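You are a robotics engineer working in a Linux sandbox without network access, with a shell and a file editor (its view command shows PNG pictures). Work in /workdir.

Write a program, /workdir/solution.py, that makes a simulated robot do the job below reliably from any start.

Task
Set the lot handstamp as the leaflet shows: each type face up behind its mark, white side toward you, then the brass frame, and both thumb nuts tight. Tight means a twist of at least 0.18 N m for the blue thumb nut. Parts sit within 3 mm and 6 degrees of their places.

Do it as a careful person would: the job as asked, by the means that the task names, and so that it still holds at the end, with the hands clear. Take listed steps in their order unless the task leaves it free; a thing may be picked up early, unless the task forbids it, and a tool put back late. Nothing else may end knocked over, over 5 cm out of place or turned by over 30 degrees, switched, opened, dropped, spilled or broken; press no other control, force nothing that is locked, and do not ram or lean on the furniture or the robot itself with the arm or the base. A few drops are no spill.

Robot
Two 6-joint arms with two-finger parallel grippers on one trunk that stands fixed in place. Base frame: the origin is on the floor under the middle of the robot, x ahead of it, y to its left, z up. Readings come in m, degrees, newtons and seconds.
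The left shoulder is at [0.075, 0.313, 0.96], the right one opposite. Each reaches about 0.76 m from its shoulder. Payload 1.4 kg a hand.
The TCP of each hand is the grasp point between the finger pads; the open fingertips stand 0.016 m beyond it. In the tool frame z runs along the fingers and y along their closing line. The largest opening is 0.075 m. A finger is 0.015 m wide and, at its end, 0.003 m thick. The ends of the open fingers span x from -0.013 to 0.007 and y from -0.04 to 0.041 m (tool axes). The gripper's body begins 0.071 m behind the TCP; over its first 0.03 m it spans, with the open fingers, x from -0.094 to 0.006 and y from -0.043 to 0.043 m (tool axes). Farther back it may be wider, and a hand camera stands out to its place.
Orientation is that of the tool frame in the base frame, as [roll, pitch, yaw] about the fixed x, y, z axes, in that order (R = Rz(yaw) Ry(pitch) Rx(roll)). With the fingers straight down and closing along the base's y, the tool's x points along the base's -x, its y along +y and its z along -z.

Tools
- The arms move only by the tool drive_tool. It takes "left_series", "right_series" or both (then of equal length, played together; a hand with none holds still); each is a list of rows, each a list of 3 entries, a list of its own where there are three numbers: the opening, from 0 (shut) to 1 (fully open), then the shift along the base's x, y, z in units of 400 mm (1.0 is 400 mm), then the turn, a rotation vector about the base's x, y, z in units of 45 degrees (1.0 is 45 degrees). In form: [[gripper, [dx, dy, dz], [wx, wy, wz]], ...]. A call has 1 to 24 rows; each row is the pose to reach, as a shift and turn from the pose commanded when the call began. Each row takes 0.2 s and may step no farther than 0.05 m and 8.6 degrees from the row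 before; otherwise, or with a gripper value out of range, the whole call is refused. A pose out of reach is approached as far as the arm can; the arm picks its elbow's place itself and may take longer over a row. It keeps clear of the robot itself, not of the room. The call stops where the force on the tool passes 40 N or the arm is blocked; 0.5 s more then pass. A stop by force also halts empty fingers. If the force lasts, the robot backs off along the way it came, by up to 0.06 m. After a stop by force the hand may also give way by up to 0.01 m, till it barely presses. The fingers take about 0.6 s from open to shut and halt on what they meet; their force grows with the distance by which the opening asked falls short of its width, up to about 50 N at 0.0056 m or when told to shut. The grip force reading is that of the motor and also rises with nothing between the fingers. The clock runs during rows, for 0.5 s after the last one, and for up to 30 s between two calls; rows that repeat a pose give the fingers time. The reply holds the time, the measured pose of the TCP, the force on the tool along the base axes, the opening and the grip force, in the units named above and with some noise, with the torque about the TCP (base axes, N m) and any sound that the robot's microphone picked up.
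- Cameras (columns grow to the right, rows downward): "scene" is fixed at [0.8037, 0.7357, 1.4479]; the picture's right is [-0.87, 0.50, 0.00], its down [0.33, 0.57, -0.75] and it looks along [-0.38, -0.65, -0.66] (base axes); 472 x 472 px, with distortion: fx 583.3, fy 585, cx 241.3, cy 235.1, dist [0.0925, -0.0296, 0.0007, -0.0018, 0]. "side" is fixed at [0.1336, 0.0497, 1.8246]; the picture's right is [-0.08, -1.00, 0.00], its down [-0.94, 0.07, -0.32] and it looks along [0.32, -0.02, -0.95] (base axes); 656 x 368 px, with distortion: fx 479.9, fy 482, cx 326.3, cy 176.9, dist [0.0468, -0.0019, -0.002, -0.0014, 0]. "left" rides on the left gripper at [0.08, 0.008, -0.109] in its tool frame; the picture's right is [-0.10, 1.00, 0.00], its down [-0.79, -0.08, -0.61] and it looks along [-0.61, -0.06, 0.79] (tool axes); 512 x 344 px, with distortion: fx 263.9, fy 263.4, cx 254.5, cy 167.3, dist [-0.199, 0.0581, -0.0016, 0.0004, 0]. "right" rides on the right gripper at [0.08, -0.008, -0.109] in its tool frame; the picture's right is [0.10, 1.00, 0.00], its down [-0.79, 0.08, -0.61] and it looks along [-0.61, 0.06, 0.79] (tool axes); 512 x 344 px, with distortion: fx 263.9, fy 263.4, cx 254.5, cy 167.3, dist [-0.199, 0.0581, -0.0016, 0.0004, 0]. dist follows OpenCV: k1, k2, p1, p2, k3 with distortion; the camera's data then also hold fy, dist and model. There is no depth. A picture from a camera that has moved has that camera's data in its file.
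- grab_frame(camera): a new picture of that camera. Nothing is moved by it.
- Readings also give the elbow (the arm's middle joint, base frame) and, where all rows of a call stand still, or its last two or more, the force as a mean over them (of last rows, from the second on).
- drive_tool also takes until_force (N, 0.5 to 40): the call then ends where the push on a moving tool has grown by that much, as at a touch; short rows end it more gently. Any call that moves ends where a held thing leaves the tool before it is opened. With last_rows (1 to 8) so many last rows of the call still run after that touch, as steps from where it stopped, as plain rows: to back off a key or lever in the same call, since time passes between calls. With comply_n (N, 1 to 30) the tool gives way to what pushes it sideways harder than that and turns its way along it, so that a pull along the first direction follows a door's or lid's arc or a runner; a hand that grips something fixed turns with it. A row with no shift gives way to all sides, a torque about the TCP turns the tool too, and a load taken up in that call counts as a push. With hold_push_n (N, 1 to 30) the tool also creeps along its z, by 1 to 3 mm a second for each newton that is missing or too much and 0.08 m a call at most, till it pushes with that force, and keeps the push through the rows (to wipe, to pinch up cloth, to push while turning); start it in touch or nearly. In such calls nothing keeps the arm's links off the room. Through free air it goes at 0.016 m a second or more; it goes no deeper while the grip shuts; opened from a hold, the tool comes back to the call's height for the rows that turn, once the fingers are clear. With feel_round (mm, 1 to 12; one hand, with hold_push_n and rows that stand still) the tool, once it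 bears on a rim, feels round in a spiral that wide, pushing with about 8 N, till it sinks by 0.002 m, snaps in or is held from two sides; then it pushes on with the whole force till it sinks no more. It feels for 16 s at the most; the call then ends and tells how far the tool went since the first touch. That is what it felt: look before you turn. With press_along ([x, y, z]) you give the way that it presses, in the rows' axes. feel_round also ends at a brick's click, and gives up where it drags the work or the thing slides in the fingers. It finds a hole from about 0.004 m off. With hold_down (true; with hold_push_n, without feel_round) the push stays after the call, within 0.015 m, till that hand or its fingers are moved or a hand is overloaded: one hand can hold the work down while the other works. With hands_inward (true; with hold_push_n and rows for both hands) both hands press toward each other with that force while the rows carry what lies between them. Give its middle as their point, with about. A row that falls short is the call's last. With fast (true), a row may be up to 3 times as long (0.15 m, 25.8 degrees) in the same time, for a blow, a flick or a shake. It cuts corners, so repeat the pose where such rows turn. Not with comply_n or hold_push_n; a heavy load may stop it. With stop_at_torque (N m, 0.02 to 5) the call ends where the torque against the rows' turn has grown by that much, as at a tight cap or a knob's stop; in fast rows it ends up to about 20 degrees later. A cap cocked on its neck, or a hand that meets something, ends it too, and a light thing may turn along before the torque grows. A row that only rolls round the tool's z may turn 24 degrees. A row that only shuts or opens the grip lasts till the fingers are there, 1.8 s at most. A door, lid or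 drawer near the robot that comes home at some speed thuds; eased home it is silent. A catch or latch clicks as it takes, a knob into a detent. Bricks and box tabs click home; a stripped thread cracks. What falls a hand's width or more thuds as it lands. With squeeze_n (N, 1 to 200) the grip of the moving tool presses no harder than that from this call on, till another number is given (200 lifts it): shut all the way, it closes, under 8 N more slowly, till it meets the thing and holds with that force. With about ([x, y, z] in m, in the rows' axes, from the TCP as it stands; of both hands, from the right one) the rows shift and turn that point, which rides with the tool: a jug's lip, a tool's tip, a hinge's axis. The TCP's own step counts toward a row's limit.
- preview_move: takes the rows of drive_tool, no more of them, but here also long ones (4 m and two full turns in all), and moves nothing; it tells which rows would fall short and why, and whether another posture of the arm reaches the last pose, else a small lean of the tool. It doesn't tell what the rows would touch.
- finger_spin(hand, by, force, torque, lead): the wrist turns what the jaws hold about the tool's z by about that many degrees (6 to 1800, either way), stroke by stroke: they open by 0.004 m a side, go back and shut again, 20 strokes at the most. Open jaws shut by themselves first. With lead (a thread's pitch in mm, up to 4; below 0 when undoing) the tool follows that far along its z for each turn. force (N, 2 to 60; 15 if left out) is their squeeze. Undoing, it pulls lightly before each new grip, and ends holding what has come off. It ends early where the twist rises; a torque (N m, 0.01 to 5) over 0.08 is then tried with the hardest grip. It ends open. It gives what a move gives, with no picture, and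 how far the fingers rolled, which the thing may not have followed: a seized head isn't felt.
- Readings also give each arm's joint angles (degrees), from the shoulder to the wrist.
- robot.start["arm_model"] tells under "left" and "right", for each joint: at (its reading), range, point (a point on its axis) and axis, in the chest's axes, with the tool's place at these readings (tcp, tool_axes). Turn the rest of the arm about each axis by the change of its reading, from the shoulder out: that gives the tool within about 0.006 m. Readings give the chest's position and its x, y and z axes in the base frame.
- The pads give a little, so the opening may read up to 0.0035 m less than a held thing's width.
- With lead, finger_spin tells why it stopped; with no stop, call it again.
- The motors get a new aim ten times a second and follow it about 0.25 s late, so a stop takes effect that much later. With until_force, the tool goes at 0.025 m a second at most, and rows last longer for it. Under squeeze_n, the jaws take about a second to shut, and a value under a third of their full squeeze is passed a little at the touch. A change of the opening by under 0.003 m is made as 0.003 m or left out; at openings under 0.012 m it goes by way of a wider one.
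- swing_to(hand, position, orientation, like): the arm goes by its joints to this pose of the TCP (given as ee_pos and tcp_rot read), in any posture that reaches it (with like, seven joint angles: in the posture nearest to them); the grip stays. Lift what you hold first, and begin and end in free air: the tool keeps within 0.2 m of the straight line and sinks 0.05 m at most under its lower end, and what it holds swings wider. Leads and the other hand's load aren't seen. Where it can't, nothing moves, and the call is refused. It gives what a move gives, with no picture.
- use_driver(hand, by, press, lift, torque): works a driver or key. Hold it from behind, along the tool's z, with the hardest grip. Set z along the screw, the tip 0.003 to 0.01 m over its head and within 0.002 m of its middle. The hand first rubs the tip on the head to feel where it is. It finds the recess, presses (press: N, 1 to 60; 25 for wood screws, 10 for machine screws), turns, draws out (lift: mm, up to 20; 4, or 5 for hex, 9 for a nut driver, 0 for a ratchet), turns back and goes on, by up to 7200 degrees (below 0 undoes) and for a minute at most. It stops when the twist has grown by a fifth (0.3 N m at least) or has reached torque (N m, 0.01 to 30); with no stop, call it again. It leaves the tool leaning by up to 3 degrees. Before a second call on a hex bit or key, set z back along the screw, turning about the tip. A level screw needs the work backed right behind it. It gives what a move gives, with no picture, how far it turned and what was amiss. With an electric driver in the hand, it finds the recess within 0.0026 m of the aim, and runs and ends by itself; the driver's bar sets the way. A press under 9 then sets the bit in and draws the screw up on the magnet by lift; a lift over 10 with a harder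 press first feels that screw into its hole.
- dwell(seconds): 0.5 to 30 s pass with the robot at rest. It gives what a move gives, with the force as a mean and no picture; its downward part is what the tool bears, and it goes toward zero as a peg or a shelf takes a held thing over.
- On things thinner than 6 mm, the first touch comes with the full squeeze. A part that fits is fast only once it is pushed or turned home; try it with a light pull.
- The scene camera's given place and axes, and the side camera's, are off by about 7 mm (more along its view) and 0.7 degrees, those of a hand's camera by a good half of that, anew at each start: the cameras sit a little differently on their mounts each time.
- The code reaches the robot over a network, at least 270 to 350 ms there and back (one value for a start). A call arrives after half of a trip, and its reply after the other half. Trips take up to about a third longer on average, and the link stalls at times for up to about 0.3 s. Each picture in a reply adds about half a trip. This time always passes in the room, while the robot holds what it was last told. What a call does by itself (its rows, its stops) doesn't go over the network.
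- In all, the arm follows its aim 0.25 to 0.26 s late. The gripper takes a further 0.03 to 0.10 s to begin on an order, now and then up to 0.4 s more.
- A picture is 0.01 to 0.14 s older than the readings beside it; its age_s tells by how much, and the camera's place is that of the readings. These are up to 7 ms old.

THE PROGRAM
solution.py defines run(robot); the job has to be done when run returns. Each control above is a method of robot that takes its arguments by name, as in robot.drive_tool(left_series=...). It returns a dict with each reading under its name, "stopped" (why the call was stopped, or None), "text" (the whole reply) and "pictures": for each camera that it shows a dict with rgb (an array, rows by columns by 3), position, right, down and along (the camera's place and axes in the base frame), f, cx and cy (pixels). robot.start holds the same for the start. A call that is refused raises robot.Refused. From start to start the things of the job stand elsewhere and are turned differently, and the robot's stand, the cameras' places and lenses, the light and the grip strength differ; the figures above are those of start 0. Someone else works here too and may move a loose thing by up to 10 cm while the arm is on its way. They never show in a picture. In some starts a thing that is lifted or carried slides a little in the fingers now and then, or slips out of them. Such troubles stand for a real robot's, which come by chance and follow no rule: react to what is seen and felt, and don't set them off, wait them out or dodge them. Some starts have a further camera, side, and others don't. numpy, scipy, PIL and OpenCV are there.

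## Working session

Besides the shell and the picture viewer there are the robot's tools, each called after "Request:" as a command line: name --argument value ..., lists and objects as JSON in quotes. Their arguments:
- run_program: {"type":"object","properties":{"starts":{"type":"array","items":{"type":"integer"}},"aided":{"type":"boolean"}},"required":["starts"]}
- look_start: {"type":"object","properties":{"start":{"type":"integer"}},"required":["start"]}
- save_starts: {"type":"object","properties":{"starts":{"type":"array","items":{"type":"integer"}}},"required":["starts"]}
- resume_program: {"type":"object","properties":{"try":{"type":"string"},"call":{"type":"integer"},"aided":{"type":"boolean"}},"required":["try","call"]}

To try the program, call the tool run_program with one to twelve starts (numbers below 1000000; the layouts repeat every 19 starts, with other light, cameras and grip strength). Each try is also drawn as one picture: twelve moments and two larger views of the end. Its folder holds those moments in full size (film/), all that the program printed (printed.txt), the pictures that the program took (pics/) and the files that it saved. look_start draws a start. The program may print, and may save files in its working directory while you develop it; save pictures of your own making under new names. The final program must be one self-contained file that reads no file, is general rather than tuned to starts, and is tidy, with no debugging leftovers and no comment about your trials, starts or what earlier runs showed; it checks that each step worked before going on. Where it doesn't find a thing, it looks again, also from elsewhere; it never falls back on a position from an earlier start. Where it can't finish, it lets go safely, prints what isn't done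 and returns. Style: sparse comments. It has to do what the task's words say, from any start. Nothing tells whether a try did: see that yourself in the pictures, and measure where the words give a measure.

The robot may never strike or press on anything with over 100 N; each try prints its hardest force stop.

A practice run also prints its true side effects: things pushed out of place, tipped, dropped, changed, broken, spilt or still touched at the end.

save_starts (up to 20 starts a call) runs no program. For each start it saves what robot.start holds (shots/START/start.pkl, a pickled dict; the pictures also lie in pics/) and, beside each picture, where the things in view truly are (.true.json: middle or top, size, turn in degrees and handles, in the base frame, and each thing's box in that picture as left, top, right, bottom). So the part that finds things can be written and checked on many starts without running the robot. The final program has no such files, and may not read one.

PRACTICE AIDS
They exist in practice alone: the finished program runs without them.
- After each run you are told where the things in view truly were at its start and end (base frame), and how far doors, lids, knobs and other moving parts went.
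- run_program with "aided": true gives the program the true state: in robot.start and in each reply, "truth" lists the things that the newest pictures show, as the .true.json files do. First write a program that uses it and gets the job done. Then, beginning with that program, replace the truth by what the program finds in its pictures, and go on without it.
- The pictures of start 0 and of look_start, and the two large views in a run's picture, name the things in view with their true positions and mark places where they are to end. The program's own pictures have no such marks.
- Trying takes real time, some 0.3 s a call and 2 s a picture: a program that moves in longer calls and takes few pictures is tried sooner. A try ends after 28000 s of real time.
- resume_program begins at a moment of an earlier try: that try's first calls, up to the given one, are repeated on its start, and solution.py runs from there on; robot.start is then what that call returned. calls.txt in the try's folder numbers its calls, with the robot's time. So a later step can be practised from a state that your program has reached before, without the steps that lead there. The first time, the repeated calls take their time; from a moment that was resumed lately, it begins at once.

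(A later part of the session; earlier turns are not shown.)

```bash
cd /workdir; sed -n 330,600p src/g_job.py
```

```text
        body.T = at(0, np.clip(off()[1], 0, 1), 0, 0)
        body.doubt, body.seated = spread((0.2, 0.7, 0.1), 0.4), True
        self.line.append(body)
        arm.slide(shifted(arm.tool, Z * 40))

    def add_type(self):
        if self.whim:
            self.check_line()
        if len(self.line) < len(LINE):
            self.clear_block('type ' + LINE[::self.side][len(self.line)])
            self.seat_type()
            self.look(self.active)
            if self.offset(self.line[-1]) is None:
                self.check_line()

    def offset(self, body):
        """How far along the slot the last picture shows a type from its mark; None unless it sits right."""
        mark = self.block.T @ pose((0, (LINE.index(body.name[-1]) - 3.5) * PITCH, SLOT_FLOOR))
        face = Face(self.view, body.T[:3, 3] + FACE * Z)
        _, fit, T = face.best(face.like(body.name, mark, 20))
        off = gap(inv(mark) @ T, pose())
        reads_right = self.frame or face.lead(body.name, mark) > -0.03
        if fit > 0.7 and reads_right and abs(off[0]) < 1.8 and abs(off[1]) < 4.5:
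            body.T = mark @ pose(off[1] * Y)
            return off[1]

    def offsets(self, types):
        """The offsets of some seated types, from as many views from the front as it takes."""
        offsets = [None] * len(types)
        for whim in (0, 4, 8):
            unread = [body for body, offset in zip(types, offsets) if offset is None]
            if unread:
                self.look(self.view_from(np.mean([b.middle for b in unread], 0) + 12 * Z, 50, facing=0, whim=whim))
                offsets = [self.offset(body) if offset is None else offset for body, offset in zip(types, offsets)]
        return offsets

    def check_line(self):
        """Reads the line; from the first type on that doesn't sit right, its types count as loose again."""
        offsets, wrong = self.offsets(self.line), []
        while None in offsets:
            body = self.line.pop()
            body.seated, body.sure = False, True
            if offsets.pop() is None:
                wrong.append(body.name)
                self.forget(body)
        for name in wrong:
            print('Trouble: the %s does not sit right' % name)
            self.find(name)

    def clear_block(self, wanted):
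        """Moves what lies loose on the block away, unless it is just the part wanted next."""
        strays = [body for body in self.loose() if (np.abs(body.middle[:2]) < (30, 115)).all()]
        if [body.name for body in strays] != [wanted]:
            for body in sorted(strays, key=lambda b: -self.side * b.middle[1]):
                self.move_aside(body)

    def set_line(self):
        self.persist(self.choose_side)
        for _ in range(3 * len(LINE)):
            self.persist(self.add_type)
            if len(self.line) == len(LINE):
                self.persist(self.check_line)
            if len(self.line) == len(LINE):
                return
        raise Trouble('the line does not read right')

    def lay_frame(self):
        goal = pose(Z * BLOCK_TOP)
        self.clear_block(FRAME)
        arm = self.fetch(FRAME, self.block.T @ goal)
        frame = arm.held
        middle = np.mean([(inv(self.block.T) @ self.line[end].T)[1, 3] for end in (0, -1)])
        self.ease_down(arm, goal, [(24.5, 21, middle), (18, 14.5, 0), (0, 4, 0)])
        self.release(arm, 10)
        frame.T = self.block.T @ goal
        arm.slide(shifted(arm.tool, Z * 45))
        return frame

    def set_frame(self):
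        def sits():
            return np.abs(carried(inv(self.block.T) @ frame.T, frame.outline) - frame.outline - BLOCK_TOP * Z).max() < 2.5

        frame = self.find(FRAME)
        if not sits():
            frame = self.lay_frame()
        frame.doubt, self.block.doubt = spread((0.7, 0.7, 1), (0.5, 0.5, 0.4)), spread((1, 1, 0.05), (0.02, 0.02, 0.4))
        self.doubt_line()
        for whim in (0, 4, 8):
            self.look(self.view_from(frame.middle, 80, whim=whim) if whim else self.active)
            if self.found.get(frame, (0, 0))[1] > 0.55 and sits():
                self.frame, frame.seated = frame, True
                return
        self.forget(frame)
        raise Trouble('the frame does not lie flat on the block')

    def spread_line(self):
        """Shares the slot's play out by pushing half of the types along, so that none is left far from its mark."""
        for limit in (1.7, 1.7, 2, 2.3):
            offsets = self.offsets(self.line)
            if None in offsets or max(np.abs(offsets)) < limit:
                return
            way = -np.sign(max(offsets, key=abs))
            obstacles, grips = self.obstacles(*self.line), [g for g in grips_for('type') if g.seats]
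            tools = self.block.T @ pose((0, way * TYPE_WIDTH, SLOT_FLOOR + 2)) @ np.array([g.tool for g in grips])
            cost, arm, tool = min(((cost + grip.cost + room_cost(arm, obstacles, tool, grip), arm, tool) for arm in self.arms
                                   for cost, grip, tool in zip(reach_costs(arm, tools), grips, tools)), key=by_first)
            if np.isinf(cost):
                return
            self.use(arm)
            self.travel(arm, shifted(tool, Z * 30), 30)
            self.look(arm)
            arm.settle(tool, 1.2)
            arm.set_opening(0, squeeze_n=10)
            arm.slide(shifted(arm.tool, 12 * way * Y), 2, may_stop=True)
            arm.set_opening(26)
            self.doubt_line()
            arm.slide(shifted(arm.tool, Z * 35))

    def start_nut(self, stud):
        goal = pose((0, stud, STUD_TOP))
        arm = self.fetch(NUT, shifted(self.block.T @ goal, -4 * Z))
        nut = arm.held
        self.ease_down(arm, goal, [(0, -2.6, 0)])
        self.release(arm, 16)
        nut.T, nut.doubt, nut.seated = shifted(self.block.T @ goal, Z * -3.8), spread((0.7, 0.7, 1), 0.3), True
        self.nuts[stud] = nut
        arm.slide(shifted(arm.tool, Z * 30))

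    def strokes_for(self, centre):
        """The arm, tilt and yaws of the longest stroke that can be made round a stud."""
        obstacles = self.obstacles(self.block, self.frame, *self.nuts.values())
        yaws, best = np.arange(-180, 181, 10), (0, None)
        for arm, tilt in itertools.product(self.arms, (0, 10, 20, 30, 40, -10, -20, -30)):
            tools = pose(centre) @ np.array([nut_grip(yaw, tilt) for yaw in yaws])
            good = reach_costs(arm, tools) < 2.5
            good[good] = clearance(arm, obstacles, tools[good], NUT_OPENING) > 2
            for run in (list(run) for ok, run in itertools.groupby(yaws, dict(zip(yaws, good)).get) if ok):
                run = run[max(len(run) - 18, 0) // 2:][:18]
                merit = run[-1] - run[0] - abs(tilt) / 2 + 15 * (arm is self.active)
                if len(run) > 2:
                    best = max(best, (merit, arm, tilt, run[-1], run[0]), key=by_first)
        if best[1] is None:
            raise Trouble('no room to turn a nut')
        return best[1:]

    def fit_nut(self, stud):
        """Starts a nut on a stud, runs it down with light strokes and tightens it."""
        def seat():
            return carried(self.block.T, np.array([[0, stud, NUT_SEAT]]))[0]

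        def at(yaw):
            return pose(np.r_[seat()[:2], nut.T[2, 3]]) @ nut_grip(yaw, tilt)

        def sweep(begin, end):
            return arm.joints_for(np.array([at(yaw) for yaw in np.linspace(begin, end, abs(end - begin) // 7 + 2)]))[0]

        def twist():
            return arm.reply[arm.side + '_wrist_torque'][2]

        def give_up(why):
            self.forget(self.nuts.pop(stud))
            raise Trouble('the nut ' + why)

        def gauge():
            for _ in range(3):
                nut.doubt = spread((0.5, 0.5, 1), 0.2)
                self.look(arm)
                sight, miss = unit(nut.T[:3, 3] + NUT_THICK * Z - self.view.place), seat() - nut.T[:3, 3]
                if self.found.get(nut, (0, 0))[1] > 0.45 and norm(miss[:2]) < 5:
                    nut.T = shifted(nut.T, sight * (miss[:2] @ sight[:2]) / (sight[:2] @ sight[:2] + 0.03))
                    return nut.T[2, 3] - seat()[2]
            give_up('is not on its stud')

        def stroke():
            """A light stroke: how far it went, and whether the nut held it back."""
            arm.set_opening(0, 1, may_stop=True, squeeze_n=10)
            whole = arm.follow(sweep(first, last), may_stop=True, stop_at_torque=0.1)
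            if whole:
                idle.append(twist())
            end = min(range(first, last - 1, -2), key=lambda yaw: norm(gap(arm.tool, at(yaw))[3:]))
            arm.set_opening(NUT_OPENING, 1)
            nut.T = shifted(nut.T, -Z * np.clip(nut.T[2, 3] - seat()[2], 0, (first - end) / 360 * THREAD))
            arm.follow(sweep(end, first))
            return first - end, not whole or idle[-1] > np.median(idle) + 0.1

        def hard_stroke():
            """A short stroke with the hardest grip; gives the twist that the nut bore."""
            arm.set_opening(0, 1, may_stop=True, squeeze_n=200)
            felt = [0]
            for yaw in range(first - 3, max(last, first - 36) - 1, -3):
                arm.send(np.tile(arm.aim_for(at(yaw)), (2, 1)), 0, may_stop=True)
                felt.append(twist() - np.median(idle))
                if felt[-1] > TWISTS[0] or arm.opening < 22 or norm(gap(arm.tool, at(yaw))[:2]) > 5:
                    break
            arm.set_opening(NUT_OPENING, 1)
            arm.follow(sweep(yaw, first))
            return max(felt)

        def tighten():
            for enough in TWISTS:
                felt = hard_stroke()
                if felt > enough or felt < 0.15:
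                    break
            return felt > enough

        if stud not in self.nuts:
            self.start_nut(stud)
        nut = self.nuts[stud]
        arm, tilt, first, last = self.strokes_for(seat())
        self.use(arm)
        self.travel(arm, shifted(at(first), Z * 30), NUT_OPENING)
        gauge()
        arm.settle(at(first), 1.2)
        idle, turned, gauged = [0], 0, [(0, gauge())]
        while turned < 12 * 360:
            angle, snug = stroke()
            turned += max(angle, 30)
            if snug or turned > gauged[-1][0] + 330:
                gauged.append((turned, gauge()))
                height = gauged[-1][1]
                stalled = [turned - then for then, was in gauged if was < height + 0.5][0]
                if height < 2.2 + 0.3 * self.whim and (snug or stalled > 330) and tighten():
                    self.tight.add(stud)
                    arm.slide(shifted(arm.tool, Z * 35))
                    return
                if height > 4 and stalled > 900:
                    give_up('does not take the thread')
        raise Trouble('the nut does not get tight')

    def inspect(self):
        if any(offset is None or abs(offset) > 3 for offset in self.offsets(self.line)):
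            raise Trouble('the line does not read right')

    def do(self):
        self.persist(self.survey, tries=1)
        self.set_line()
        for step in (self.set_frame, self.spread_line, self.inspect):
            self.persist(step)
        for stud in (STUD_Y, -STUD_Y):
            self.persist(self.fit_nut, stud)
        self.persist(self.inspect, tries=3)
        self.inspected = True

    def leave(self):
        arm = self.active
        if arm:
                self.persist(self.clear_hand)
            if arm.held:
                arm.slide(shifted(arm.tool, -Z * arm.tool[2, 3]), may_stop=True, until_force=6)
                self.release(arm, 14)
            self.persist(self.park, arm)

    def undone(self):
        missing = ['type ' + glyph for glyph in LINE[::self.side][len(self.line):]]
        missing += [FRAME] * (self.frame is None) + ['a tight thumb nut'] * (2 - len(self.tight))
        return missing or ['the last check'] * (not self.inspected)


def run(robot):
    job = Job(robot)
    for stage in (job.do, job.leave):
        try:
            stage()
        except Exception as trouble:
            print('Stopped:', trouble)
    print('Not done: ' + ', '.join(job.undone()) if job.undone() else 'The handstamp is set.')
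```

```bash
cd /workdir; cat src/b_model.py; sed -n 150,277p src/c_vision.py
```

```text
# ------------------------------------------------------------------- model

LINE = 'LOT47293'
PITCH, TYPE_WIDTH, SLOT_END = 14.2, 13.8, 56.8
SLOT_FLOOR, BLOCK_TOP, STUD_TOP, STUD_Y = 16.0, 25.0, 43.0, 94.0
TYPE_TOP, FACE, FRAME_THICK, NUT_THICK = 33.5, 34.7, 8.0, 13.0
TABLE = -12.0
RACKS = [(-45, 1), (17, 1), (-45, -1)]
RACK_PLACES = np.array([(x, side * y) for x, side in RACKS for y in (173, 217, 261, 305)], float)
LEVELS = (0, TABLE, 12, SLOT_FLOOR, BLOCK_TOP, BLOCK_TOP + FRAME_THICK)
NUT, FRAME, UNREAD = 'thumb nut', 'brass frame', 'type ?'

# Strokes of the type faces, as (y, x) pairs.
GLYPHS = {
    'L': [[(-4.3, 5.6), (-4.3, -5.8), (4.1, -5.8)]],
    'O': [[(-2.2, 5.8), (2.2, 5.8), (4.3, 3.5), (4.3, -3.5), (2.2, -5.8), (-2.2, -5.8), (-4.3, -3.5),
           (-4.3, 3.5), (-2.2, 5.8)]],
    'T': [[(-4.1, 5.8), (4.1, 5.8)], [(0, 5.8), (0, -5.6)]],
    'E': [[(4.1, 5.8), (-4.3, 5.8), (-4.3, -5.8), (4.1, -5.8)], [(-4.3, 0.2), (1.8, 0.2)]],
    'F': [[(4.1, 5.8), (-4.3, 5.8), (-4.3, -5.6)], [(-4.3, 0.2), (1.8, 0.2)]],
    '1': [[(-3.1, 3.1), (0, 5.8), (0, -5.8)], [(-3.2, -5.8), (3.2, -5.8)]],
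    '2': [[(-4.3, 3.5), (-2.2, 5.8), (2.2, 5.8), (4.3, 3.5), (4.3, 1.5), (-4.3, -5.8), (4.1, -5.8)]],
    '3': [[(-4.1, 5.8), (4.3, 5.8), (-0.4, 0.9), (2.4, 0.7), (4.3, -1.3), (4.3, -3.5), (2.2, -5.8), (-4.1, -5.8)]],
    '4': [[(2.2, -5.6), (2.2, 5.8), (-4.3, -2.2), (4.2, -2.2)]],
    '5': [[(4.1, 5.8), (-4.3, 5.8), (-4.3, 0.9), (2.2, 0.9), (4.3, -1.2), (4.3, -3.5), (2.2, -5.8), (-4.1, -5.8)]],
    '7': [[(-4.1, 5.8), (4.3, 5.8), (-1.7, -5.6)]],
    '9': [[(4.3, -0.6), (-2.2, -0.6), (-4.3, 1.4), (-4.3, 3.5), (-2.2, 5.8), (2.2, 5.8), (4.3, 3.5), (4.3, -2.3),
           (1.8, -5.8), (-2.6, -5.8)]],
}

# Rough colours of upward faces and of flanks.
COLOURS = {
    'table': [(200, 175, 100), (200, 175, 100)], 'board': [(175, 167, 142), (135, 120, 85)],
    'type': [(36, 38, 42), (28, 30, 33)], 'label': [(200, 200, 195), (200, 200, 195)],
    'red': [(200, 70, 45), (150, 45, 30)], 'metal': [(150, 155, 162), (125, 120, 95)],
    'wood': [(135, 100, 72), (115, 84, 55)], 'rail': [(160, 128, 95), (115, 88, 62)],
    'cradle': [(68, 76, 86), (25, 27, 30)], 'paper': [(215, 215, 212), (200, 202, 198)],
    'brass': [(140, 108, 22), (125, 85, 12)], 'nut': [(32, 64, 150), (26, 53, 125)],
    'hole': [(12, 24, 60), (12, 24, 60)], 'unsure': [(85, 92, 100), (85, 92, 100)],
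}
MATERIALS = list(COLOURS)
TABLE_TOP, UNSURE, METAL, BLACK, RED, BRASS = map(MATERIALS.index, ('table', 'unsure', 'metal', 'type', 'red', 'brass'))
LOG_COLOURS = np.log(np.array(list(COLOURS.values()), float))
CORNERS = np.array(list(itertools.product((-1, 1), repeat=3)), float)
BOX_EDGES = np.array([(i, j) for i in range(8) for j in range(i) if bin(i ^ j).count('1') == 1])


def box(xs, ys, zs, material='unsure', T=np.eye(4)):
    """A box from its spans; a single number stands for a span of plus and minus that."""
    spans = np.array([(-s, s) if np.isscalar(s) else s for s in (xs, ys, zs)], float)
    return T @ pose(spans.mean(1)), np.abs(np.diff(spans)[:, 0]) / 2, MATERIALS.index(material)


def prism(radius, sides, zs, material, place=(0, 0, 0)):
    return [box(radius, radius * np.tan(np.pi / sides), zs, material, yawed(place, a))
            for a in np.arange(0, 180, 360 / sides)]


class Boxes:
    def __init__(self, boxes):
        self.T, self.half, self.material = (np.array(column) for column in zip(*boxes))

    def __len__(self):
        return len(self.T)

    def placed(self, T):
        return list(zip(T @ self.T, self.half, self.material))

    def around(self, point, reach):
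        """The boxes near a point, and those that are large."""
        near = norm(np.maximum(np.abs(self.origins(point)) - self.half, 0), axis=1) < reach
        keep = near | (self.half.max(1) > 130)
        return Boxes(zip(self.T[keep], self.half[keep], self.material[keep]))

    def local(self, vectors):
        axes = self.T[:, :3, :3].transpose(1, 0, 2).reshape(3, -1).astype(np.float32)
        return (vectors.astype(np.float32) @ axes).reshape(len(vectors), len(self), 3)

    def origins(self, point):
        return np.einsum('mji,mj->mi', self.T[:, :3, :3], point - self.T[:, :3, 3]).astype(np.float32)

    def cast(self, origin, rays):
        """Range, box and outward normal of what each ray meets first."""
        d = self.local(rays)
        rate = 1 / np.where(np.abs(d) < 1e-9, np.float32(1e-9), d)
        middle, reach = -self.origins(origin) * rate, np.abs(rate) * self.half.astype(np.float32)
        lo, hi = middle - reach, middle + reach
        enter = np.maximum(np.maximum(lo[..., 0], lo[..., 1]), lo[..., 2])
        leave = np.minimum(np.minimum(hi[..., 0], hi[..., 1]), hi[..., 2])
        enter = np.where((enter <= leave) & (enter > 0), enter, np.inf)
        each, first = np.arange(len(rays)), enter.argmin(1)
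        axis = lo[each, first].argmax(1)
        return enter[each, first], first, -self.T[first, :3, axis] * np.sign(d[each, first, axis])[:, None]

    def distance(self, points):
        """Signed distance from each point to the nearest box."""
        d = np.abs(self.local(points) + self.origins(np.zeros(3))) - self.half.astype(np.float32)
        deepest = np.maximum(np.maximum(d[..., 0], d[..., 1]), d[..., 2])
        d = np.maximum(d, 0) ** 2
        return (np.sqrt(d[..., 0] + d[..., 1] + d[..., 2]) + np.minimum(deepest, 0)).min(1)

    def tops(self, points):
        """Height of the highest of these upright boxes under or over each point."""
        inside = (np.abs(self.local(points) + self.origins(np.zeros(3))) < self.half)[..., :2].all(-1)
        return np.where(inside, self.T[:, 2, 3] + self.half[:, 2], -np.inf).max(1)

    def skin(self, spacing):
        """Points on the outside, their outward normals as long as their areas, and their materials."""
        rows = []
        for T, half, material in zip(self.T, self.half, self.material):
            counts = np.ceil(2 * half / spacing)
            axes = [(2 * np.arange(n) + 1 - n) * h / n for n, h in zip(counts, half)]
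            for k, s in itertools.product(range(3), (-1, 1)):
                points = carried(T, np.array(list(itertools.product(*axes[:k], [s * half[k]], *axes[k + 1:]))))
                normal = s * T[:3, k] * np.prod(np.delete(2 * half / counts, k))
                rows += [(*point, *normal, material) for point in points]
        rows = np.array(rows)
        rows = rows[self.distance(rows[:, :3] + 0.1 * unit(rows[:, 3:6])) > 0.05]
        return rows[:, :3], rows[:, 3:6], rows[:, 6].astype(int)


class Body:
    """A rigid thing: how it looks, what it fills, and where it is believed to be."""

    def __init__(self, name, kind, looks, solid, T, doubt):
        self.name, self.kind = name, kind
        self.looks, self.solid = Boxes(looks), Boxes(solid)
        self.T, self.doubt = T, doubt
        self.holder = None
        self.seated = self.sure = False
        self.print_edges = np.empty((0, 2, 3))

    def skin(self):
        return self.looks.skin(5 if self.kind == 'frame' else 2.5)

    def outline(self):
        """Points along the edges, in the body's own frame."""
        ends = carried(self.solid.T, self.solid.half[:, None] * CORNERS)[:, BOX_EDGES].reshape(-1, 2, 3)
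        points = np.vstack([np.linspace(a, b, int(norm(b - a) / 10) + 2) for a, b in ends])
        return points[np.unique(np.round(points / 4), axis=0, return_index=True)[1]]

    @property
    def middle(self):
        return carried(self.T, self.outline).mean(0)

    @property
    def standing_type(self):
        return self.kind == 'type' and self.T[2, 2] > 0.9

    def poses_alike(self):
        step = {'type': 360, 'frame': 180, 'nut': 30}[self.kind]
        return self.T @ np.array([yawed((0, 0, 0), yaw) for yaw in range(0, 360, step)])

    def attitudes(self):
        """The ways it may lie, as poses over a point of the ground under its middle."""
        turns = [90 * X, -90 * X, 99.3 * Y, -99.3 * Y] if self.kind == 'type' else [0 * X]
        for R in (turn(vector * DEG) for vector in turns):
            points = self.outline @ R.T
            yield pose(-np.r_[(points.min(0) + points.max(0))[:2] / 2, points[:, 2].min()], R)


def make_board():
    looks = [box((-200, 500), (-340, 800), (-50, TABLE), 'table'),
             box((-75.5, 207), 329, (TABLE, 0), 'board')]
    for s in (-1, 1):
        looks += [box(33.4, (s * 113.2, s * 120.8), (0, 10), 'cradle'),
                  box((85.5, 143.5), (s * 80 - 218, s * 80 - 208), (0, 12), 'rail')]
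        looks += [box((k * 26, k * 33.4), (s * 83.3, s * 113.2), (0, 10), 'cradle') for k in (-1, 1)]
        looks += [box((x + s * 12.7, x + s * 17.8), (k * 158, k * 320), (0, 3), 'rail') for x, k in RACKS]
    carton = box((25, 400), (368, 800), (TABLE, 185))
    return Body('board', 'fixed', looks, looks + [carton], pose(), spread(0.01, 0.002))


def make_leaflet():
    sheet = box((0, 3), (-92, 328.5), (0, 297), 'paper', pose((66.5, 0, 2), turn(Y * 15 * DEG)))
    looks = [sheet, box((71.5, 200), (-92, 328.5), (0, 4)), box((65.5, 70.5), (-92, 328.5), (0, 0.7))]
    return Body('leaflet', 'fixed', looks, [sheet, box((110, 205), (-92, 328.5), (0, 170))],
                pose(), spread((0.7, 0.7, 0.3), 0.15))


def make_block():
    top = (SLOT_FLOOR, BLOCK_TOP - 0.2)
    solid = [box(24.5, 111.5, (0, SLOT_FLOOR), 'wood')]
    looks = [box((-22.8, -12.4), 57, (top[1], BLOCK_TOP), 'paper')]
    for s in (-1, 1):
        solid += [box((s * 12.4, s * 24), 110.4, top, 'metal'),
                  box(12.4, (s * 56.8, s * 110.4), top, 'metal')]
        solid += prism(2.6, 8, (top[1], STUD_TOP), 'unsure', (0, s * STUD_Y, 0))
        looks += [box((s * 12.38, s * 12.4), 56.8, top, 'wood'), box(12.4, (s * 56.78, s * 56.8), top, 'wood')]
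    return Body('block', 'fixed', solid + looks, solid, pose(), spread((0.5, 0.5, 0.05), (0.02, 0.02, 0.2)))


def make_type(glyph, T):
    foot = box(12, 6.9, (0, 9), 'type')
    looks = [foot, box(8, 6.9, (9, TYPE_TOP), 'type'), box((-8.15, -8), 6.1, (17.7, 32.4), 'label')]
    if glyph not in GLYPHS:
        looks.append(box(7, 5.4, (TYPE_TOP, 35.3)))
    for stroke in GLYPHS.get(glyph, []):
        for (y0, x0), (y1, x1) in zip(stroke, stroke[1:]):
            looks.append(box((-0.7, np.hypot(x1 - x0, y1 - y0) + 0.7), 0.9, (TYPE_TOP, 35.3), 'red',
                             yawed((x0, y0, 0), np.arctan2(y1 - y0, x1 - x0) / DEG)))
    solid = [foot, box(8, 6.9, (9, TYPE_TOP)), box(7, 5.4, (TYPE_TOP, 35.5))]
    doubt = spread((1.5, 1.5, 0.1), (0.2, 0.2, 3)) if T[2, 2] > 0.9 else spread((1.5, 1.5, 0.7), 3)
    return Body('type ' + glyph, 'type', looks, solid, T, doubt)


def make_frame(T):
    solid = []
    for s in (-1, 1):
        solid += [box((s * 9, s * 20), 110.4, (0, FRAME_THICK), 'brass'),
                  box(9, (s * 57.3, s * 110.4), (0, FRAME_THICK), 'brass')]
    if T[2, 2] < 0:
        T = T @ pose(FRAME_THICK * Z, turn(Y * np.pi))
    T = T @ yawed((0, 0, 0), 180 * (T[1, 1] < 0))
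    return Body(FRAME, 'frame', solid, solid, T, spread((2, 2, 0.05), (0.1, 0.05, 1.5)))


def make_nut(T):
    solid = prism(13, 12, (3, NUT_THICK), 'nut') + prism(6, 8, (0, 3), 'unsure')
    looks = solid + prism(2.7, 8, (12, NUT_THICK + 0.02), 'hole')
    return Body(NUT, 'nut', looks, solid, T, spread((2, 2, 0.15), (0.3, 0.3, 5)))


# A finger's outline in the tool frame: x, thickness outward from its pad, z.
FINGER_OUTLINES = np.array([
    [(6.1, 24.8, -53.7), (5.9, 7.5, -11.5), (5.6, 2.9, 16.3), (4.2, 0.7, 17.6), (-7.3, 0, 14.5),
     (-44, 1.7, -28.2)],
    [(5.8, 23.1, -49.1), (5.6, 7.5, -11.4), (5.5, 2.6, 16.3), (4.6, 0.1, 16.5), (-8.1, -0.2, 13.8),
     (-43.9, 1.5, -28.4)]])
# Sections across a finger: z, least x, thickness.
FINGER_SECTIONS = np.array([(16, -6.5, 2.7), (-12, -30, 7.5), (-29, -44, 14.5), (-54, -66, 25),
                            (-71, -80, 25)], float)


def finger_points(opening, levels, spacing):
    points = []
    for z in levels:
        back, thick = (np.interp(-z, -FINGER_SECTIONS[:, 0], FINGER_SECTIONS[:, k]) for k in (1, 2))
        for x in np.linspace(back, 6, int(np.ceil((6 - back) / spacing)) + 1):
            points += [(x, s * (opening / 2 + t), z) for s in (-1, 1) for t in (0, thick)]
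    return np.array(points)


@functools.cache
def hand_balls(opening):
    """Centres and radii of balls that cover the hand, with more to spare farther from the tips."""
    tips = finger_points(opening, (16, 12, 8, 4, 0, -5, -10), 5)
    roots = finger_points(opening, (-18, -29, -42, -56), 14)
    palm = np.array(list(itertools.product(np.linspace(-84, -2, 5), np.linspace(-36, 36, 4), (-81, -95))))
    stalk = np.linspace((0, 0, -125), (80, 0, -112), 5)
    wrist = np.linspace((-44, 0, -125), (-44, 0, -240), 5)
    parts = (tips, 0), (roots, 3), (palm, 14), (stalk, 24), (wrist, 44)
    return np.vstack([p for p, _ in parts]), np.concatenate([np.full(len(p), r) for p, r in parts])


    def measure(self, view, poses, reach):
        """Offsets, weights, points, and each offset's change per mm that its point moves."""
        T = poses[self.owner]
        points = carried(T, self.points[:, None])[:, 0]
        uv, normal, rate = view.across(points, (T[:, :3, :3] @ self.tangents[..., None])[..., 0])
        offset, weight = view.seek(uv, normal, self.expected, self.shiny, reach)
        return offset, 2.5 * weight / (1 + (offset / (0.3 * reach)) ** 2) * min(1, (3 / reach) ** 2), points, rate


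def share_of(fits, lit, rate):
    """How many edge points could be judged, and the share that fit in the worse direction."""
    judged = fits | lit
    tells = unit(rate[:, :2]) ** 2
    return judged.sum(), ((fits @ tells + 2 * fits.sum() / max(judged.sum(), 1)) / (judged @ tells + 2)).min()


def align(view, edges, expected, doubt, reaches):
    """Moves the camera alone onto the edges; gives the share of them that fit."""
    poses = np.array([body.T for body in edges.bodies])
    for reach in reaches:
        offset, weight, points, rate = edges.measure(view, poses, reach)
        J = -np.c_[rate, np.cross(points - view.place, rate)]
        view.T = nudged(view.T, solve(J.T @ (J * weight[:, None]) + inv(doubt),
                                      J.T @ (weight * offset) + solve(doubt, gap(expected, view.T))))
    return share_of(np.abs(offset) < edges.slack, view.lit, rate)[1]


def fit_body(views, bodies, body, reaches=(5, 4, 3, 2, 2)):
    """Moves one body alone onto its edges in some views; gives how well they fit, and its pose."""
    sights = [(view, Edges(view, [body] + [b for b in bodies if b is not body], only=[body])) for view in views]
    sights, T, shares = [sight for sight in sights if len(sight[1]) >= 12], body.T, []
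    for reach in reaches:
        H, g, shares = inv(body.doubt), solve(body.doubt, gap(body.T, T)), []
        for view, edges in sights:
            offset, weight, points, rate = edges.measure(view, T[None], reach)
            J = np.c_[rate, np.cross(points - T[:3, 3], rate)]
            H, g = H + J.T @ (J * weight[:, None]), g + J.T @ (weight * offset)
            count, share = share_of(np.abs(offset) < edges.slack, view.lit, rate)
            shares.append(share * min(count / 25, 1))
        T = nudged(T, solve(H, g))
    return sum(shares) / len(views), T


def adjust(view, edges, expected, doubt, reaches):
    """Fits camera and bodies together.

    Gives the camera's doubt and, for each body in view, its pose, its doubt, how
    many of its edge points were tried and the share that fit.
    """
    seen = np.unique(edges.owner)
    poses = np.array([body.T for body in edges.bodies])
    column = 6 + 6 * np.searchsorted(seen, edges.owner)[:, None] + np.arange(6)
    held = np.array([body.holder is not None for body in edges.bodies])
    before, first = poses.copy(), view.T.copy()
    for reach in reaches:
        offset, weight, points, rate = edges.measure(view, poses, reach)
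        J = np.zeros((len(edges), 6 + 6 * len(seen)))
        J[:, :6] = -np.c_[rate, np.cross(points - view.place, rate)] * ~held[edges.owner, None]
        own = np.c_[rate, np.cross(points - poses[edges.owner, :3, 3], rate)]
        np.put_along_axis(J, column, own, 1)
        H, g = J.T @ (J * weight[:, None]), J.T @ (weight * offset)
        ride = view.T @ inv(first)
        priors = [(doubt, gap(expected, view.T))]
        priors += [(edges.bodies[i].doubt, gap(ride @ before[i] if held[i] else before[i], poses[i])) for i in seen]
        for k, (prior, pull) in enumerate(priors):
            part = slice(6 * k, 6 * k + 6)
            H[part, part] += inv(prior)
            g[part] += solve(prior, pull)
        step = solve(H, g).reshape(-1, 6)
        ride = nudged(view.T, step[0]) @ inv(view.T)
        view.T = ride @ view.T
        for i, own_step in zip(seen, step[1:]):
            poses[i] = nudged(poses[i], own_step)
            if held[i]:
                poses[i] = ride @ poses[i]
    C = inv(H)
    fits = np.abs(offset) < edges.slack
    found = {edges.bodies[i]: (poses[i], C[6 * k:6 * k + 6, 6 * k:6 * k + 6],
                               *share_of(*(a[edges.owner == i] for a in (fits, view.lit, rate))))
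             for k, i in enumerate(seen, 1)}
    return C[:6, :6], found


def learn_marks(view, block):
    """Edge points of the marks printed along the slot, each with its tangent."""
    x, y = np.meshgrid(np.arange(-20.5, -14, 1.5), np.arange(-55, 55, 0.1), indexing='ij')
    points = np.stack([x, y, np.full_like(x, BLOCK_TOP)], -1)
    placed = carried(block.T, points)
    shade = np.log(np.maximum(view.sample(view.project(placed)).mean(-1), 1))
    slope = np.roll(shade, -4, 1) - np.roll(shade, 4, 1)
    steep = cv2.GaussianBlur(np.abs(slope), (9, 1), 0)
    peak = (steep >= cv2.dilate(steep, np.ones((1, 11)))) & (steep > 0.2) & view.shows(placed) & (np.abs(y) < 54)
    return np.stack([points[peak], -np.sign(slope[peak])[:, None] * X], 1)


def fit_mount(shots, mount, mirror, rng):
    """Finds the camera's true place on the hand from the outlines of the fingers."""
    doubt = spread((3.5, 2.5, 4.5), 0.25)

    def outline(opening):
        points, tangents = [], []
        for corners, s in zip(FINGER_OUTLINES, (-mirror, mirror)):
            corners = corners * (1, s, 1) + (0, s * opening / 2, 0)
            for a, b, n in zip(corners, corners[1:], (24, 14, 2, 5, 24)):
                points.append(a + (b - a) * (np.arange(n)[:, None] + 1.5) / (n + 2))
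                tangents.append(np.tile(unit(b - a) * s, (n, 1)))
        return np.vstack(points), np.vstack(tangents)

    def refine(T, reaches):
        for reach in reaches:
            H, g, score = inv(doubt), solve(doubt, gap(mount, T)), 0
            for view, opening in shots:
                view.T = T
                points, tangents = outline(opening)
                uv, normal, rate = view.across(points, tangents)
                brighter = np.tile(CONTRAST @ (1, 0.95, 0.8), (len(uv), 1))
                offset, weight = view.seek(uv, normal, brighter, np.zeros(len(uv)), reach)
                weight = weight / (1 + (offset / (0.3 * reach)) ** 2) * (uv[:, 1] < 250)
                J = -np.c_[rate, np.cross(points - view.place, rate)]
                H, g = H + 4 * J.T @ (J * weight[:, None]), g + 4 * J.T @ (weight * offset)
                score += weight.mean() / len(shots)
            T = nudged(T, solve(H, g))
        return score, T

    tries = [refine(shifted(mount, rng.normal(0, (3, 2, 4))), (8, 5, 3, 2)) for _ in range(25)]
    return refine(max(tries, key=lambda t: t[0])[1], (2, 2))
```

```bash
cd /workdir; cat tmp/b1.py; cat tmp/a3.py; cat src/x14.py src/x15.py; cat tmp/relook.py; cat src/dev.py
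```

```text
import re,glob
exec(open('/workdir/tmp/relook.py').read().rsplit('if __name__',1)[0])
def seqs(run,word='type'):
    out=[];k=None;last=None
    for l in open(run+'/trace.txt'):
        m=re.match(r'    (k\d+) ',l)
        if m: k=m[1]
        m=re.search(r'spot %s.*TRUE (\w+)(\[[^]]*\]) y(-?\d+) t(\d+)'%word,l)
        if m:
            c=np.array(m[2][1:-1].split(),float)
            if last is None or norm(c-last)>3: out.append((m[1],c,int(m[4]),[])); last=c
            p=pickle.load(open(f'{run}/{k}.pkl','rb')); v=View(p['pic'],p['T']); v.hide_hand(p['tool'],p['opening'])
            if v.shows(c[None],10)[0] and norm(c-v.place)<350: out[-1][3].append(k)
    return out
if __name__=='__main__':
    ims=[]
    for run in sorted(glob.glob('runs/056*')):
        for n,c,t,ks in seqs(run):
            print(run,n,c,t,len(ks),ks[:8])
            row=[]
            for k in (ks*4)[:4]:
                j,arm,p=load(f'{run}/{k}.pkl'); j.look(arm); v=j.view; pa=paints(v,arm.tint); u=v.project(c[None])[0]
                a=(255*(v.rgb[:,:,::-1]/255)**.7).astype(np.uint8); b=(np.dstack([pa[MATERIALS.index('label')],pa[BLACK],pa[RED]]).clip(0)*255).astype(np.uint8)
                row+=[cv2.resize(cv2.getRectSubPix(x,(100,100),tuple(u))[::-1,::-1],None,fx=1.8,fy=1.8) for x in (a,b)]
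            ims.append(np.hstack(row))
    cv2.imwrite('tmp/v.png',np.vstack(ims))
# a3.py runs/X ... : replay the frame searches
import re
exec(open('/workdir/tmp/a1.py').read().rsplit('if __name__',1)[0])
def seqs(run):
    out=[];k=None;last=None
    for l in open(run+'/trace.txt'):
        m=re.match(r'    (k\d+) ',l)
        if m: k=m[1]
        m=re.search(r'askew.*TRUE (\[.*\]) y(-?\d+) t(\d+)',l)
        if m:
            if m[0].split('TRUE')[1]!=last: out.append((np.array(m[1][1:-1].split(),float),int(m[2]),int(m[3]),[])); last=m[0].split('TRUE')[1]
            out[-1][3].append(k)
    return out
for run in sys.argv[1:]:
  for c,yaw,tilt,ks in seqs(run):
    prev=[];sights=[];res=[];t=time.time()
    for k in ks[:14]:
        j,arm,p=load(f'{run}/{k}.pkl'); j.bodies=[b for b in j.bodies if b.kind!='frame']; j.look(arm); j.bodies+=prev; j.sights=sights
        j.spot_askew_frame(paints(j.view,arm.tint)); old=prev; prev=[b for b in j.bodies if b.kind=='frame']; sights=j.sights
        if not prev or prev==old: res.append('-'); continue
        b=prev[0]; res.append('%.0f/%.0f%s'%(norm(carried(b.T,4*Z[None])[0]-c),np.degrees(np.arccos(b.T[2,2]))-min(tilt,180-tilt),'!'*int(b.sure)))
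        if b.sure: prev=[];sights=[]
    print(run[5:8],ks[0],c,tilt,' '.join(res),'%.0fs'%(time.time()-t),flush=True)

# ---- drop tests
_send2 = Arm.send
COUNT = {'n': None}
def send2(self, aims, openings, may_stop=False, **k):
    if self.held and COUNT['n'] is not None and not may_stop:
        n = COUNT['n']
        if n < len(aims):
            COUNT['n'] = None; aims = aims[:n + 2]; o = np.zeros(len(aims)); o[n:] = min(self.way.width + 25, 75)
            _send2(self, aims, o, True, **k); log('   DROP', self.held.name, sp(self.held.T)); self.read(self.robot.dwell(seconds=1))
            raise Trouble('dropped')
        COUNT['n'] -= len(aims)
    return _send2(self, aims, openings, may_stop, **k)
Arm.send = send2
def truth(job, word):
    things = job.robot.last.get('truth') or []
    things = things.get('things', []) if isinstance(things, dict) else things
    return ['%s y%.0f t%s' % (np.array(t['centre']) * 1000 - job.org, t['yaw'] + 90, t.get('tilt')) for t in things if word in t['name']]
_askew = Job.spot_askew_frame
def askew(self, paint):
    _askew(self, paint); log('   askew', *[short(b) + '!' * int(b.sure) for b in self.loose() if b.kind == 'frame'], 'TRUE', *truth(self, 'frame'))
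Dev.spot_askew_frame = askew
def frame_drops(job, rounds, seed):
    rng = np.random.default_rng(seed); goal = job.block.T @ pose(Z * BLOCK_TOP)
    def take():
        job.clear_block(FRAME); return job.fetch(FRAME, goal)
    for i in range(rounds):
        t0 = max(a.reply['clock'] for a in job.arms); arm = job.persist(take); _print('round', i, 'took %.0f s' % (max(a.reply['clock'] for a in job.arms) - t0))
        starts = [pose((115, -213, 55)), pose((-125, rng.uniform(-120, 120), 33))]
        try:
            for T in starts[::1 if rng.random() < 0.7 else -1]:
                if arm.joints_for(T @ inv(arm.grip))[1] > 8: break
            job.travel(arm, T @ inv(arm.grip)); n0 = len(job.robot.log)
            COUNT['n'] = int(rng.integers(3, 18) if T[0, 3] > 0 else rng.integers(1, 9))
            job.travel(arm, shifted(goal, Z * 47) @ inv(arm.grip)); COUNT['n'] = 0
            arm.slide(shifted(goal, Z * 32 + np.r_[rng.normal(0, 3, 2), 0]) @ inv(arm.grip), 4)
        except Trouble as t: log(t)
        COUNT['n'] = None; job.persist(job.clear_hand); job.look(job.view_from(job.last_seen[FRAME] * (1, 1, 0), 130)); _print('  lies', *truth(job, 'frame'))
def main(robot):
    job = resume(robot, CK); finish(job, lambda: frame_drops(job, ROUNDS, SEED))
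def over_drops(job, rounds, seed):
    rng = np.random.default_rng(seed); goal = job.block.T @ pose(Z * BLOCK_TOP)
    def take():
        job.clear_block(FRAME); return job.fetch(FRAME, goal)
    for i in range(rounds):
        t0 = max(a.reply['clock'] for a in job.arms); arm = job.persist(take); _print('round', i, 'took %.0f s' % (max(a.reply['clock'] for a in job.arms) - t0))
        try:
            T = nudged(shifted(goal, Z * rng.uniform(31, 47)), np.r_[rng.normal(0, 3, 2), 0, 0, 0, rng.normal(0, 1.5) * DEG])
            job.travel(arm, shifted(T, 12 * Z) @ inv(arm.grip)); job.look(arm); arm.poise(T @ inv(arm.grip), tries=2); COUNT['n'] = 0
            arm.slide(shifted(T, 2 * Z) @ inv(arm.grip), 1)
        except Trouble as t: log(t)
        COUNT['n'] = None; job.persist(job.clear_hand); job.look(job.view_from(job.last_seen[FRAME] * (1, 1, 0), 130)); _print('  lies', *truth(job, 'frame'))
    job.persist(job.set_frame); job.persist(job.spread_line); job.persist(job.inspect)
def main(robot):
    job = resume(robot, CK); finish(job, lambda: globals()[TEST](job, ROUNDS, SEED))
# ---- whole job with drops
_pick = Dev.pick; DRNG = np.random.default_rng(int(time.time())); DROPPED = collections.Counter()
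def pick(self, arm, body, grip):
    if DROPPED[body.name] < 1 + (body.kind == 'nut') and body.name != UNREAD and DRNG.random() < CHANCE[body.kind]:
        COUNT['n'] = int(DRNG.integers(2, 17)); DROPPED[body.name] += 1
    _pick(self, arm, body, grip)
Dev.pick = pick
_release = Job.release
def release(arm, extra): COUNT['n'] = None; _release(arm, extra)
Dev.release = staticmethod(release)
_work = Dev.work
def work(self, *a): COUNT['n'] = None; _work(self, *a)
Dev.work = work
_spot = Job.spot_parts
def spot(self, paint, material, make):
    before = list(self.bodies); _spot(self, paint, material, make)
    new = [b for b in self.bodies if b not in before]
    things = self.robot.last.get('truth') or []; things = things.get('things', []) if isinstance(things, dict) else things
    if material == 'type' or new:
        log('   spot', material, *map(short, new), 'TRUE', *['%s%s y%.0f t%s' % (NAMES.get(t['name'][:-5], t['name'][-3:]), np.array(t['centre']) * 1000 - self.org, t['yaw'] + 90, t.get('tilt')) for t in things if t.get('tilt', 0) > 8 and t['name'].split()[-1] in ('type', 'nut')])
Dev.spot_parts = spot
def main(robot):
    job = Dev(robot); finish(job, job.do)
exec(open('/workdir/tmp/fake.py').read())
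class StubArm:
    held=None
    def __init__(s,p): s.p=p; s.mount=p['mount']; s.side=p['side']; s.opening=p['opening']; s.tint=p['tint']; s.tool=p['tool']; s.extra=0; s.grip=s.anchor=s.taken=p['grip']
    def picture(s):
        v=View(s.p['pic'],s.tool@s.mount); v.hide_hand(s.tool,s.opening); return v
    def camera_doubt(s): return s.p['doubt']+s.extra*spread(4,1)+1e-9*np.eye(6)
    def distrust(s): s.extra+=1
    def learn(s,T,d): s.tool=T@inv(s.mount)
    def carry(s): pass
def load(f):
    p=pickle.load(open(f,'rb')); j=Job.__new__(Job); j.rng=np.random.default_rng(0); j.found={}; j.last_seen={}; j.line=[]; j.frame=None; j.bodies=[]; arm=StubArm(p)
    for name,T,doubt,held,seated in p['bodies']:
        b={'board':make_board,'block':make_block,'leaflet':make_leaflet}[name]() if name in('board','block','leaflet') else make_type(name[-1],T) if name.startswith('type') else make_nut(T) if name==NUT else make_frame(T)
        b.T,b.doubt,b.seated,b.sure=T,doubt,seated,True
        if held: b.holder=arm; arm.held=b
        j.bodies.append(b)
    j.board,j.block,j.leaflet=j.bodies[:3]; j.block.print_edges=p['marks']
    return j,arm,p
if __name__=='__main__':
    for f in sys.argv[1:]:
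        j,arm,p=load(f+'.pkl')
        try: j.look(arm)
        except Unseen: pass
        print(f,'%.2f'%j.share,s6(gap(arm.tool,p['tool'])),' '.join('%s:%d/%d'%(b.name.split()[-1],100*x[1],x[0]) for b,x in j.found.items()))

# ---- development harness
import pickle, time, sys, traceback, io
np.set_printoptions(precision=1, suppress=True, linewidth=170)
NAMES = {'letter l': 'L', 'letter o': 'O', 'letter t': 'T', 'letter e': 'E', 'letter f': 'F', 'figure one': '1', 'figure two': '2', 'figure three': '3', 'figure four': '4', 'figure five': '5', 'figure seven': '7', 'figure nine': '9'}
def s6(g): return '[%.1f %.1f %.1f | %.1f %.1f %.1f]' % (*g[:3], *(g[3:] / DEG))
def sp(T): return s6(gap(T, pose()))
TRACE = []
def log(*a): TRACE.append(' '.join(map(str, a)))
_print = print
def print(*a): _print(*a); log('>>', *a)
class Proxy:
    def __init__(s, r): s.r = r; s.n = 0; s.start = r.start; s.Refused = r.Refused; s.log = []; s.last = r.start
    def __getattr__(s, k):
        f = getattr(s.r, k)
        def g(**kw):
            s.n += 1; out = f(**kw); s.last = out
            s.log.append((k, kw, {a: b for a, b in out.items() if a != 'pictures'}))
            if out.get('stopped'): log('   STOP', out['stopped'])
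            for l in out.get('text', '').split('\n'):
                if 'sound' in l or 'thud' in l or 'click' in l or 'crack' in l: log('   SOUND', l)
            return out
        return g
def resume(robot, f):
    class U(pickle.Unpickler):
        def find_class(s, m, n): return globals()[n] if n in globals() and isinstance(globals()[n], type) else super().find_class(m, n)
    j, Dev.n = U(open('/workdir/runs/' + f, 'rb')).load(); j.robot = robot; j.grudges = collections.Counter(); j.leaflet = j.bodies[2]; j.sights = []
    for a in j.arms: a.robot = robot
    return j
def fz(a): return 'F%s M%s o%.1f f%.0f' % (a.reply[a.side + '_contact_force'], a.reply[a.side + '_wrist_torque'], a.opening, a.reply[a.side + '_finger_force'])
def gs(g):
    R = g.tool[:3, :3]; return 'y%d t%d c%.1f' % (round(np.degrees(np.arctan2(-R[0, 1], R[1, 1]))), round(np.degrees(np.arccos(-R[2, 2]))), g.cost)
def short(x):
    if isinstance(x, Arm): return x.side
    if isinstance(x, Body): return x.name + sp(x.T)
    if isinstance(x, Grip): return gs(x)
    if isinstance(x, np.ndarray): return sp(x) if x.shape == (4, 4) else str(x)
    if isinstance(x, (list, tuple)): return '(' + ' '.join(map(short, x)) + ')' if len(x) < 9 else '...'
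    if isinstance(x, float): return '%.1f' % x
    return str(x)
def origin(start):
    things = start['truth']; things = things['things'] if isinstance(things, dict) else things
    c = np.array([t['centre'][:2] for t in things if t['name'].endswith('type')]) * 1000
    best = max(((x, y) for x in (428, 478, 528) for y in range(-100, 101, 50)), key=lambda o: (norm(c[:, None] - o - RACK_PLACES, axis=-1) < 3).sum())
    return np.array((*best, 722.))
class Dev(Job):
    n = 0; org = None
    def look(self, arm):
        before = arm.tool; self.edges = None; g0 = arm.anchor
        pre = dict(marks=self.block.print_edges, bodies=[(b.name, b.T.copy(), b.doubt.copy(), b.holder is not None, b.seated) for b in self.bodies], tool=before, doubt=arm.camera_doubt(), mount=arm.mount, opening=arm.opening, side=arm.side, tint=arm.tint, grip=arm.grip, reading=arm.reading)
        try: super().look(arm); ok = True
        except Unseen: ok = False
        v = self.view; Dev.n += 1
        im = cv2.resize((255 * (v.rgb[:, :, ::-1] / 255) ** .7).astype(np.uint8), None, fx=2, fy=2, interpolation=cv2.INTER_CUBIC)
        if self.edges is not None and len(self.edges):
            e = self.edges; o, w, p, r = e.measure(v, np.array([b.T for b in e.bodies]), 2)
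            for u, good in zip(v.project(p), abs(o) < 1): cv2.circle(im, tuple((((u + .5) * 2 - .5) * 16).astype(int)), 8, (0, 255, 0) if good else (255, 0, 255), -1, cv2.LINE_AA, 4)
        cv2.imwrite('k%03d.jpg' % Dev.n, im[::-1, ::-1], [cv2.IMWRITE_JPEG_QUALITY, 85])
        pre.update(pic=dict(rgb=v.rgb, f=v.focal[0], fy=v.focal[1], cx=v.centre[0], cy=v.centre[1], dist=v.dist), T=v.T, after=[b.T.copy() for b in self.bodies], truth=self.robot.last.get('truth'))
        pickle.dump(pre, open('k%03d.pkl' % Dev.n, 'wb'))
        slid = gap(pose(-10 * Z) @ arm.anchor @ inv(pose(-10 * Z) @ g0), pose()) if arm.held else None
        tr = ''; things = self.robot.last.get('truth') or []
        if isinstance(things, dict): things = things.get('things', [])
        if things and self.org is None: self.org = origin(self.robot.start)
        if things and arm.held:
            b = arm.held; pts = carried(b.T, b.outline); mid = carried(b.T, ((b.outline.min(0) + b.outline.max(0)) / 2)[None])[0]
            c = [t for t in things if t['name'].split()[-1] == b.kind]
            if c:
                t = min(c, key=lambda t: norm(np.array(t['centre']) * 1000 - self.org - mid))
                tr = ' TRUE%s y%.0f t%.0f/%.0f' % (np.array(t['centre']) * 1000 - self.org - mid, (t['yaw'] + 90 - yaw_of(b.T) + 90) % 180 - 90, t.get('tilt', -1), np.degrees(np.arccos(min(b.T[2, 2], 1))))
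        log('    k%03d %s t%.0f %.2f%s' % (Dev.n, arm.side[0], arm.reply['clock'], self.share, '' if ok else ' FAILED'), s6(gap(arm.tool, before)), ' '.join('%s:%d/%d' % (b.name.split()[-1], 100 * f[1], f[0]) for b, f in self.found.items() if b.kind != 'fixed' and norm(b.T[:3, 3] - arm.tool[:3, 3]) < 90 or b is self.block),
            ('held ' + sp(arm.held.T) + (' SLID ' + s6(slid) if norm(slid[:3]) > 1.5 or norm(slid[3:]) > 3 * DEG else '')) if arm.held else '', tr)
        if not ok: raise Unseen('unseen')
    def take_stock(self, arm, *a):
        before = list(self.bodies); super().take_stock(arm, *a)
        gone = [b for b in before if b not in self.bodies and (b.name != UNREAD or not b.standing_type)]; new = [b for b in self.bodies if b not in before]
        if gone or new: log('   stock', *['-' + short(b) for b in gone], *['+' + short(b) + '!' * int(b.sure) for b in new])
    def work(self, arm, *a):
        super().work(arm, *a); log('     work', sp(inv(self.block.T) @ arm.held.T), fz(arm))
    def ck(self, name):
        r = self.robot; self.robot = None; v = self.view; self.view = self.edges = None; self.sights = []
        for a in self.arms: a.robot = None; a.reply = {k: x for k, x in a.reply.items() if k != 'pictures'}
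        pickle.dump((self, Dev.n), open(name + '.ck', 'wb')); self.robot = r; self.view = v
        for a in self.arms: a.robot = r
        log('checkpoint', name, 'call', r.n)
    def persist(self, step, *a, **k):
        self.ck('c%d' % self.robot.n); t = time.process_time()
        def wrapped(*b):
            try: return step(*b)
            except Trouble: raise
            except Exception: print(traceback.format_exc()); raise
        try: return super().persist(wrapped, *a, **k)
        finally: log('done', step.__name__, 'clock %.0f cpu %.0f' % (max(a.reply['clock'] for a in self.arms), time.process_time() - t)); open('trace.txt', 'w').write('\n'.join(TRACE))
def traced(cls, name, show=False):
    f = getattr(cls, name)
    @functools.wraps(f)
    def g(self, *a, **k):
        if not show: log(' ', name, *map(short, a))
        out = f(self, *a, **k)
        if show: log(' ', name, *map(short, a), '->', short(out))
        return out
    setattr(Dev, name, g)
for _n in ('pick', 'put', 'view_from', 'clear_hand', 'move_aside', 'check_line'): traced(Job, _n)
for _n in ('offset', 'strokes_for'): traced(Job, _n, True)
_tremble, _send = Arm.tremble, Arm.send
def tremble(self, tools, forces=(0, 0, 0), *a, **k):
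    out = _tremble(self, tools, forces, *a, **k)
    if self.held and len(tools) > 2: log('     tremble', 'push' if np.any(forces) else '', sp(self.held.T), fz(self))
    return out
def send(self, aims, openings, may_stop=False, **k):
    out = _send(self, aims, openings, may_stop, **k)
    if may_stop: log('     send', len(aims), sp(self.tool @ inv(pose(axes=DOWN))), fz(self))
    return out
_settle = Arm.settle
def settle(self, goal, within, *a):
    try: _settle(self, goal, within, *a)
    finally:
        if np.abs(gap(goal, self.tool)[:3]).max() > within + 0.5: log('     settle', within, s6(gap(goal, self.tool)), fz(self))
Arm.tremble, Arm.send, Arm.settle = tremble, send, settle
def run(robot):
    p = Proxy(robot)
    try: main(p)
    except Exception: print(traceback.format_exc())
    open('trace.txt', 'w').write('\n'.join(TRACE))
    pickle.dump(p.log, open('log.pkl', 'wb'))
def finish(job, stage):
    for stage in (stage, job.leave):
        try: stage()
        except (Trouble, job.robot.Refused) as trouble: print('Stopped:', trouble)
    print('Not done: ' + ', '.join(job.undone()) if job.undone() else 'The handstamp is set.')
def main(robot):
    job = Dev(robot); finish(job, job.do)
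import types as _t
_m = sys.modules['devmod'] = _t.ModuleType('devmod')
for _k, _v in list(globals().items()):
    if isinstance(_v, type) and _v.__module__ == __name__: _v.__module__ = 'devmod'; setattr(_m, _k, _v)
```

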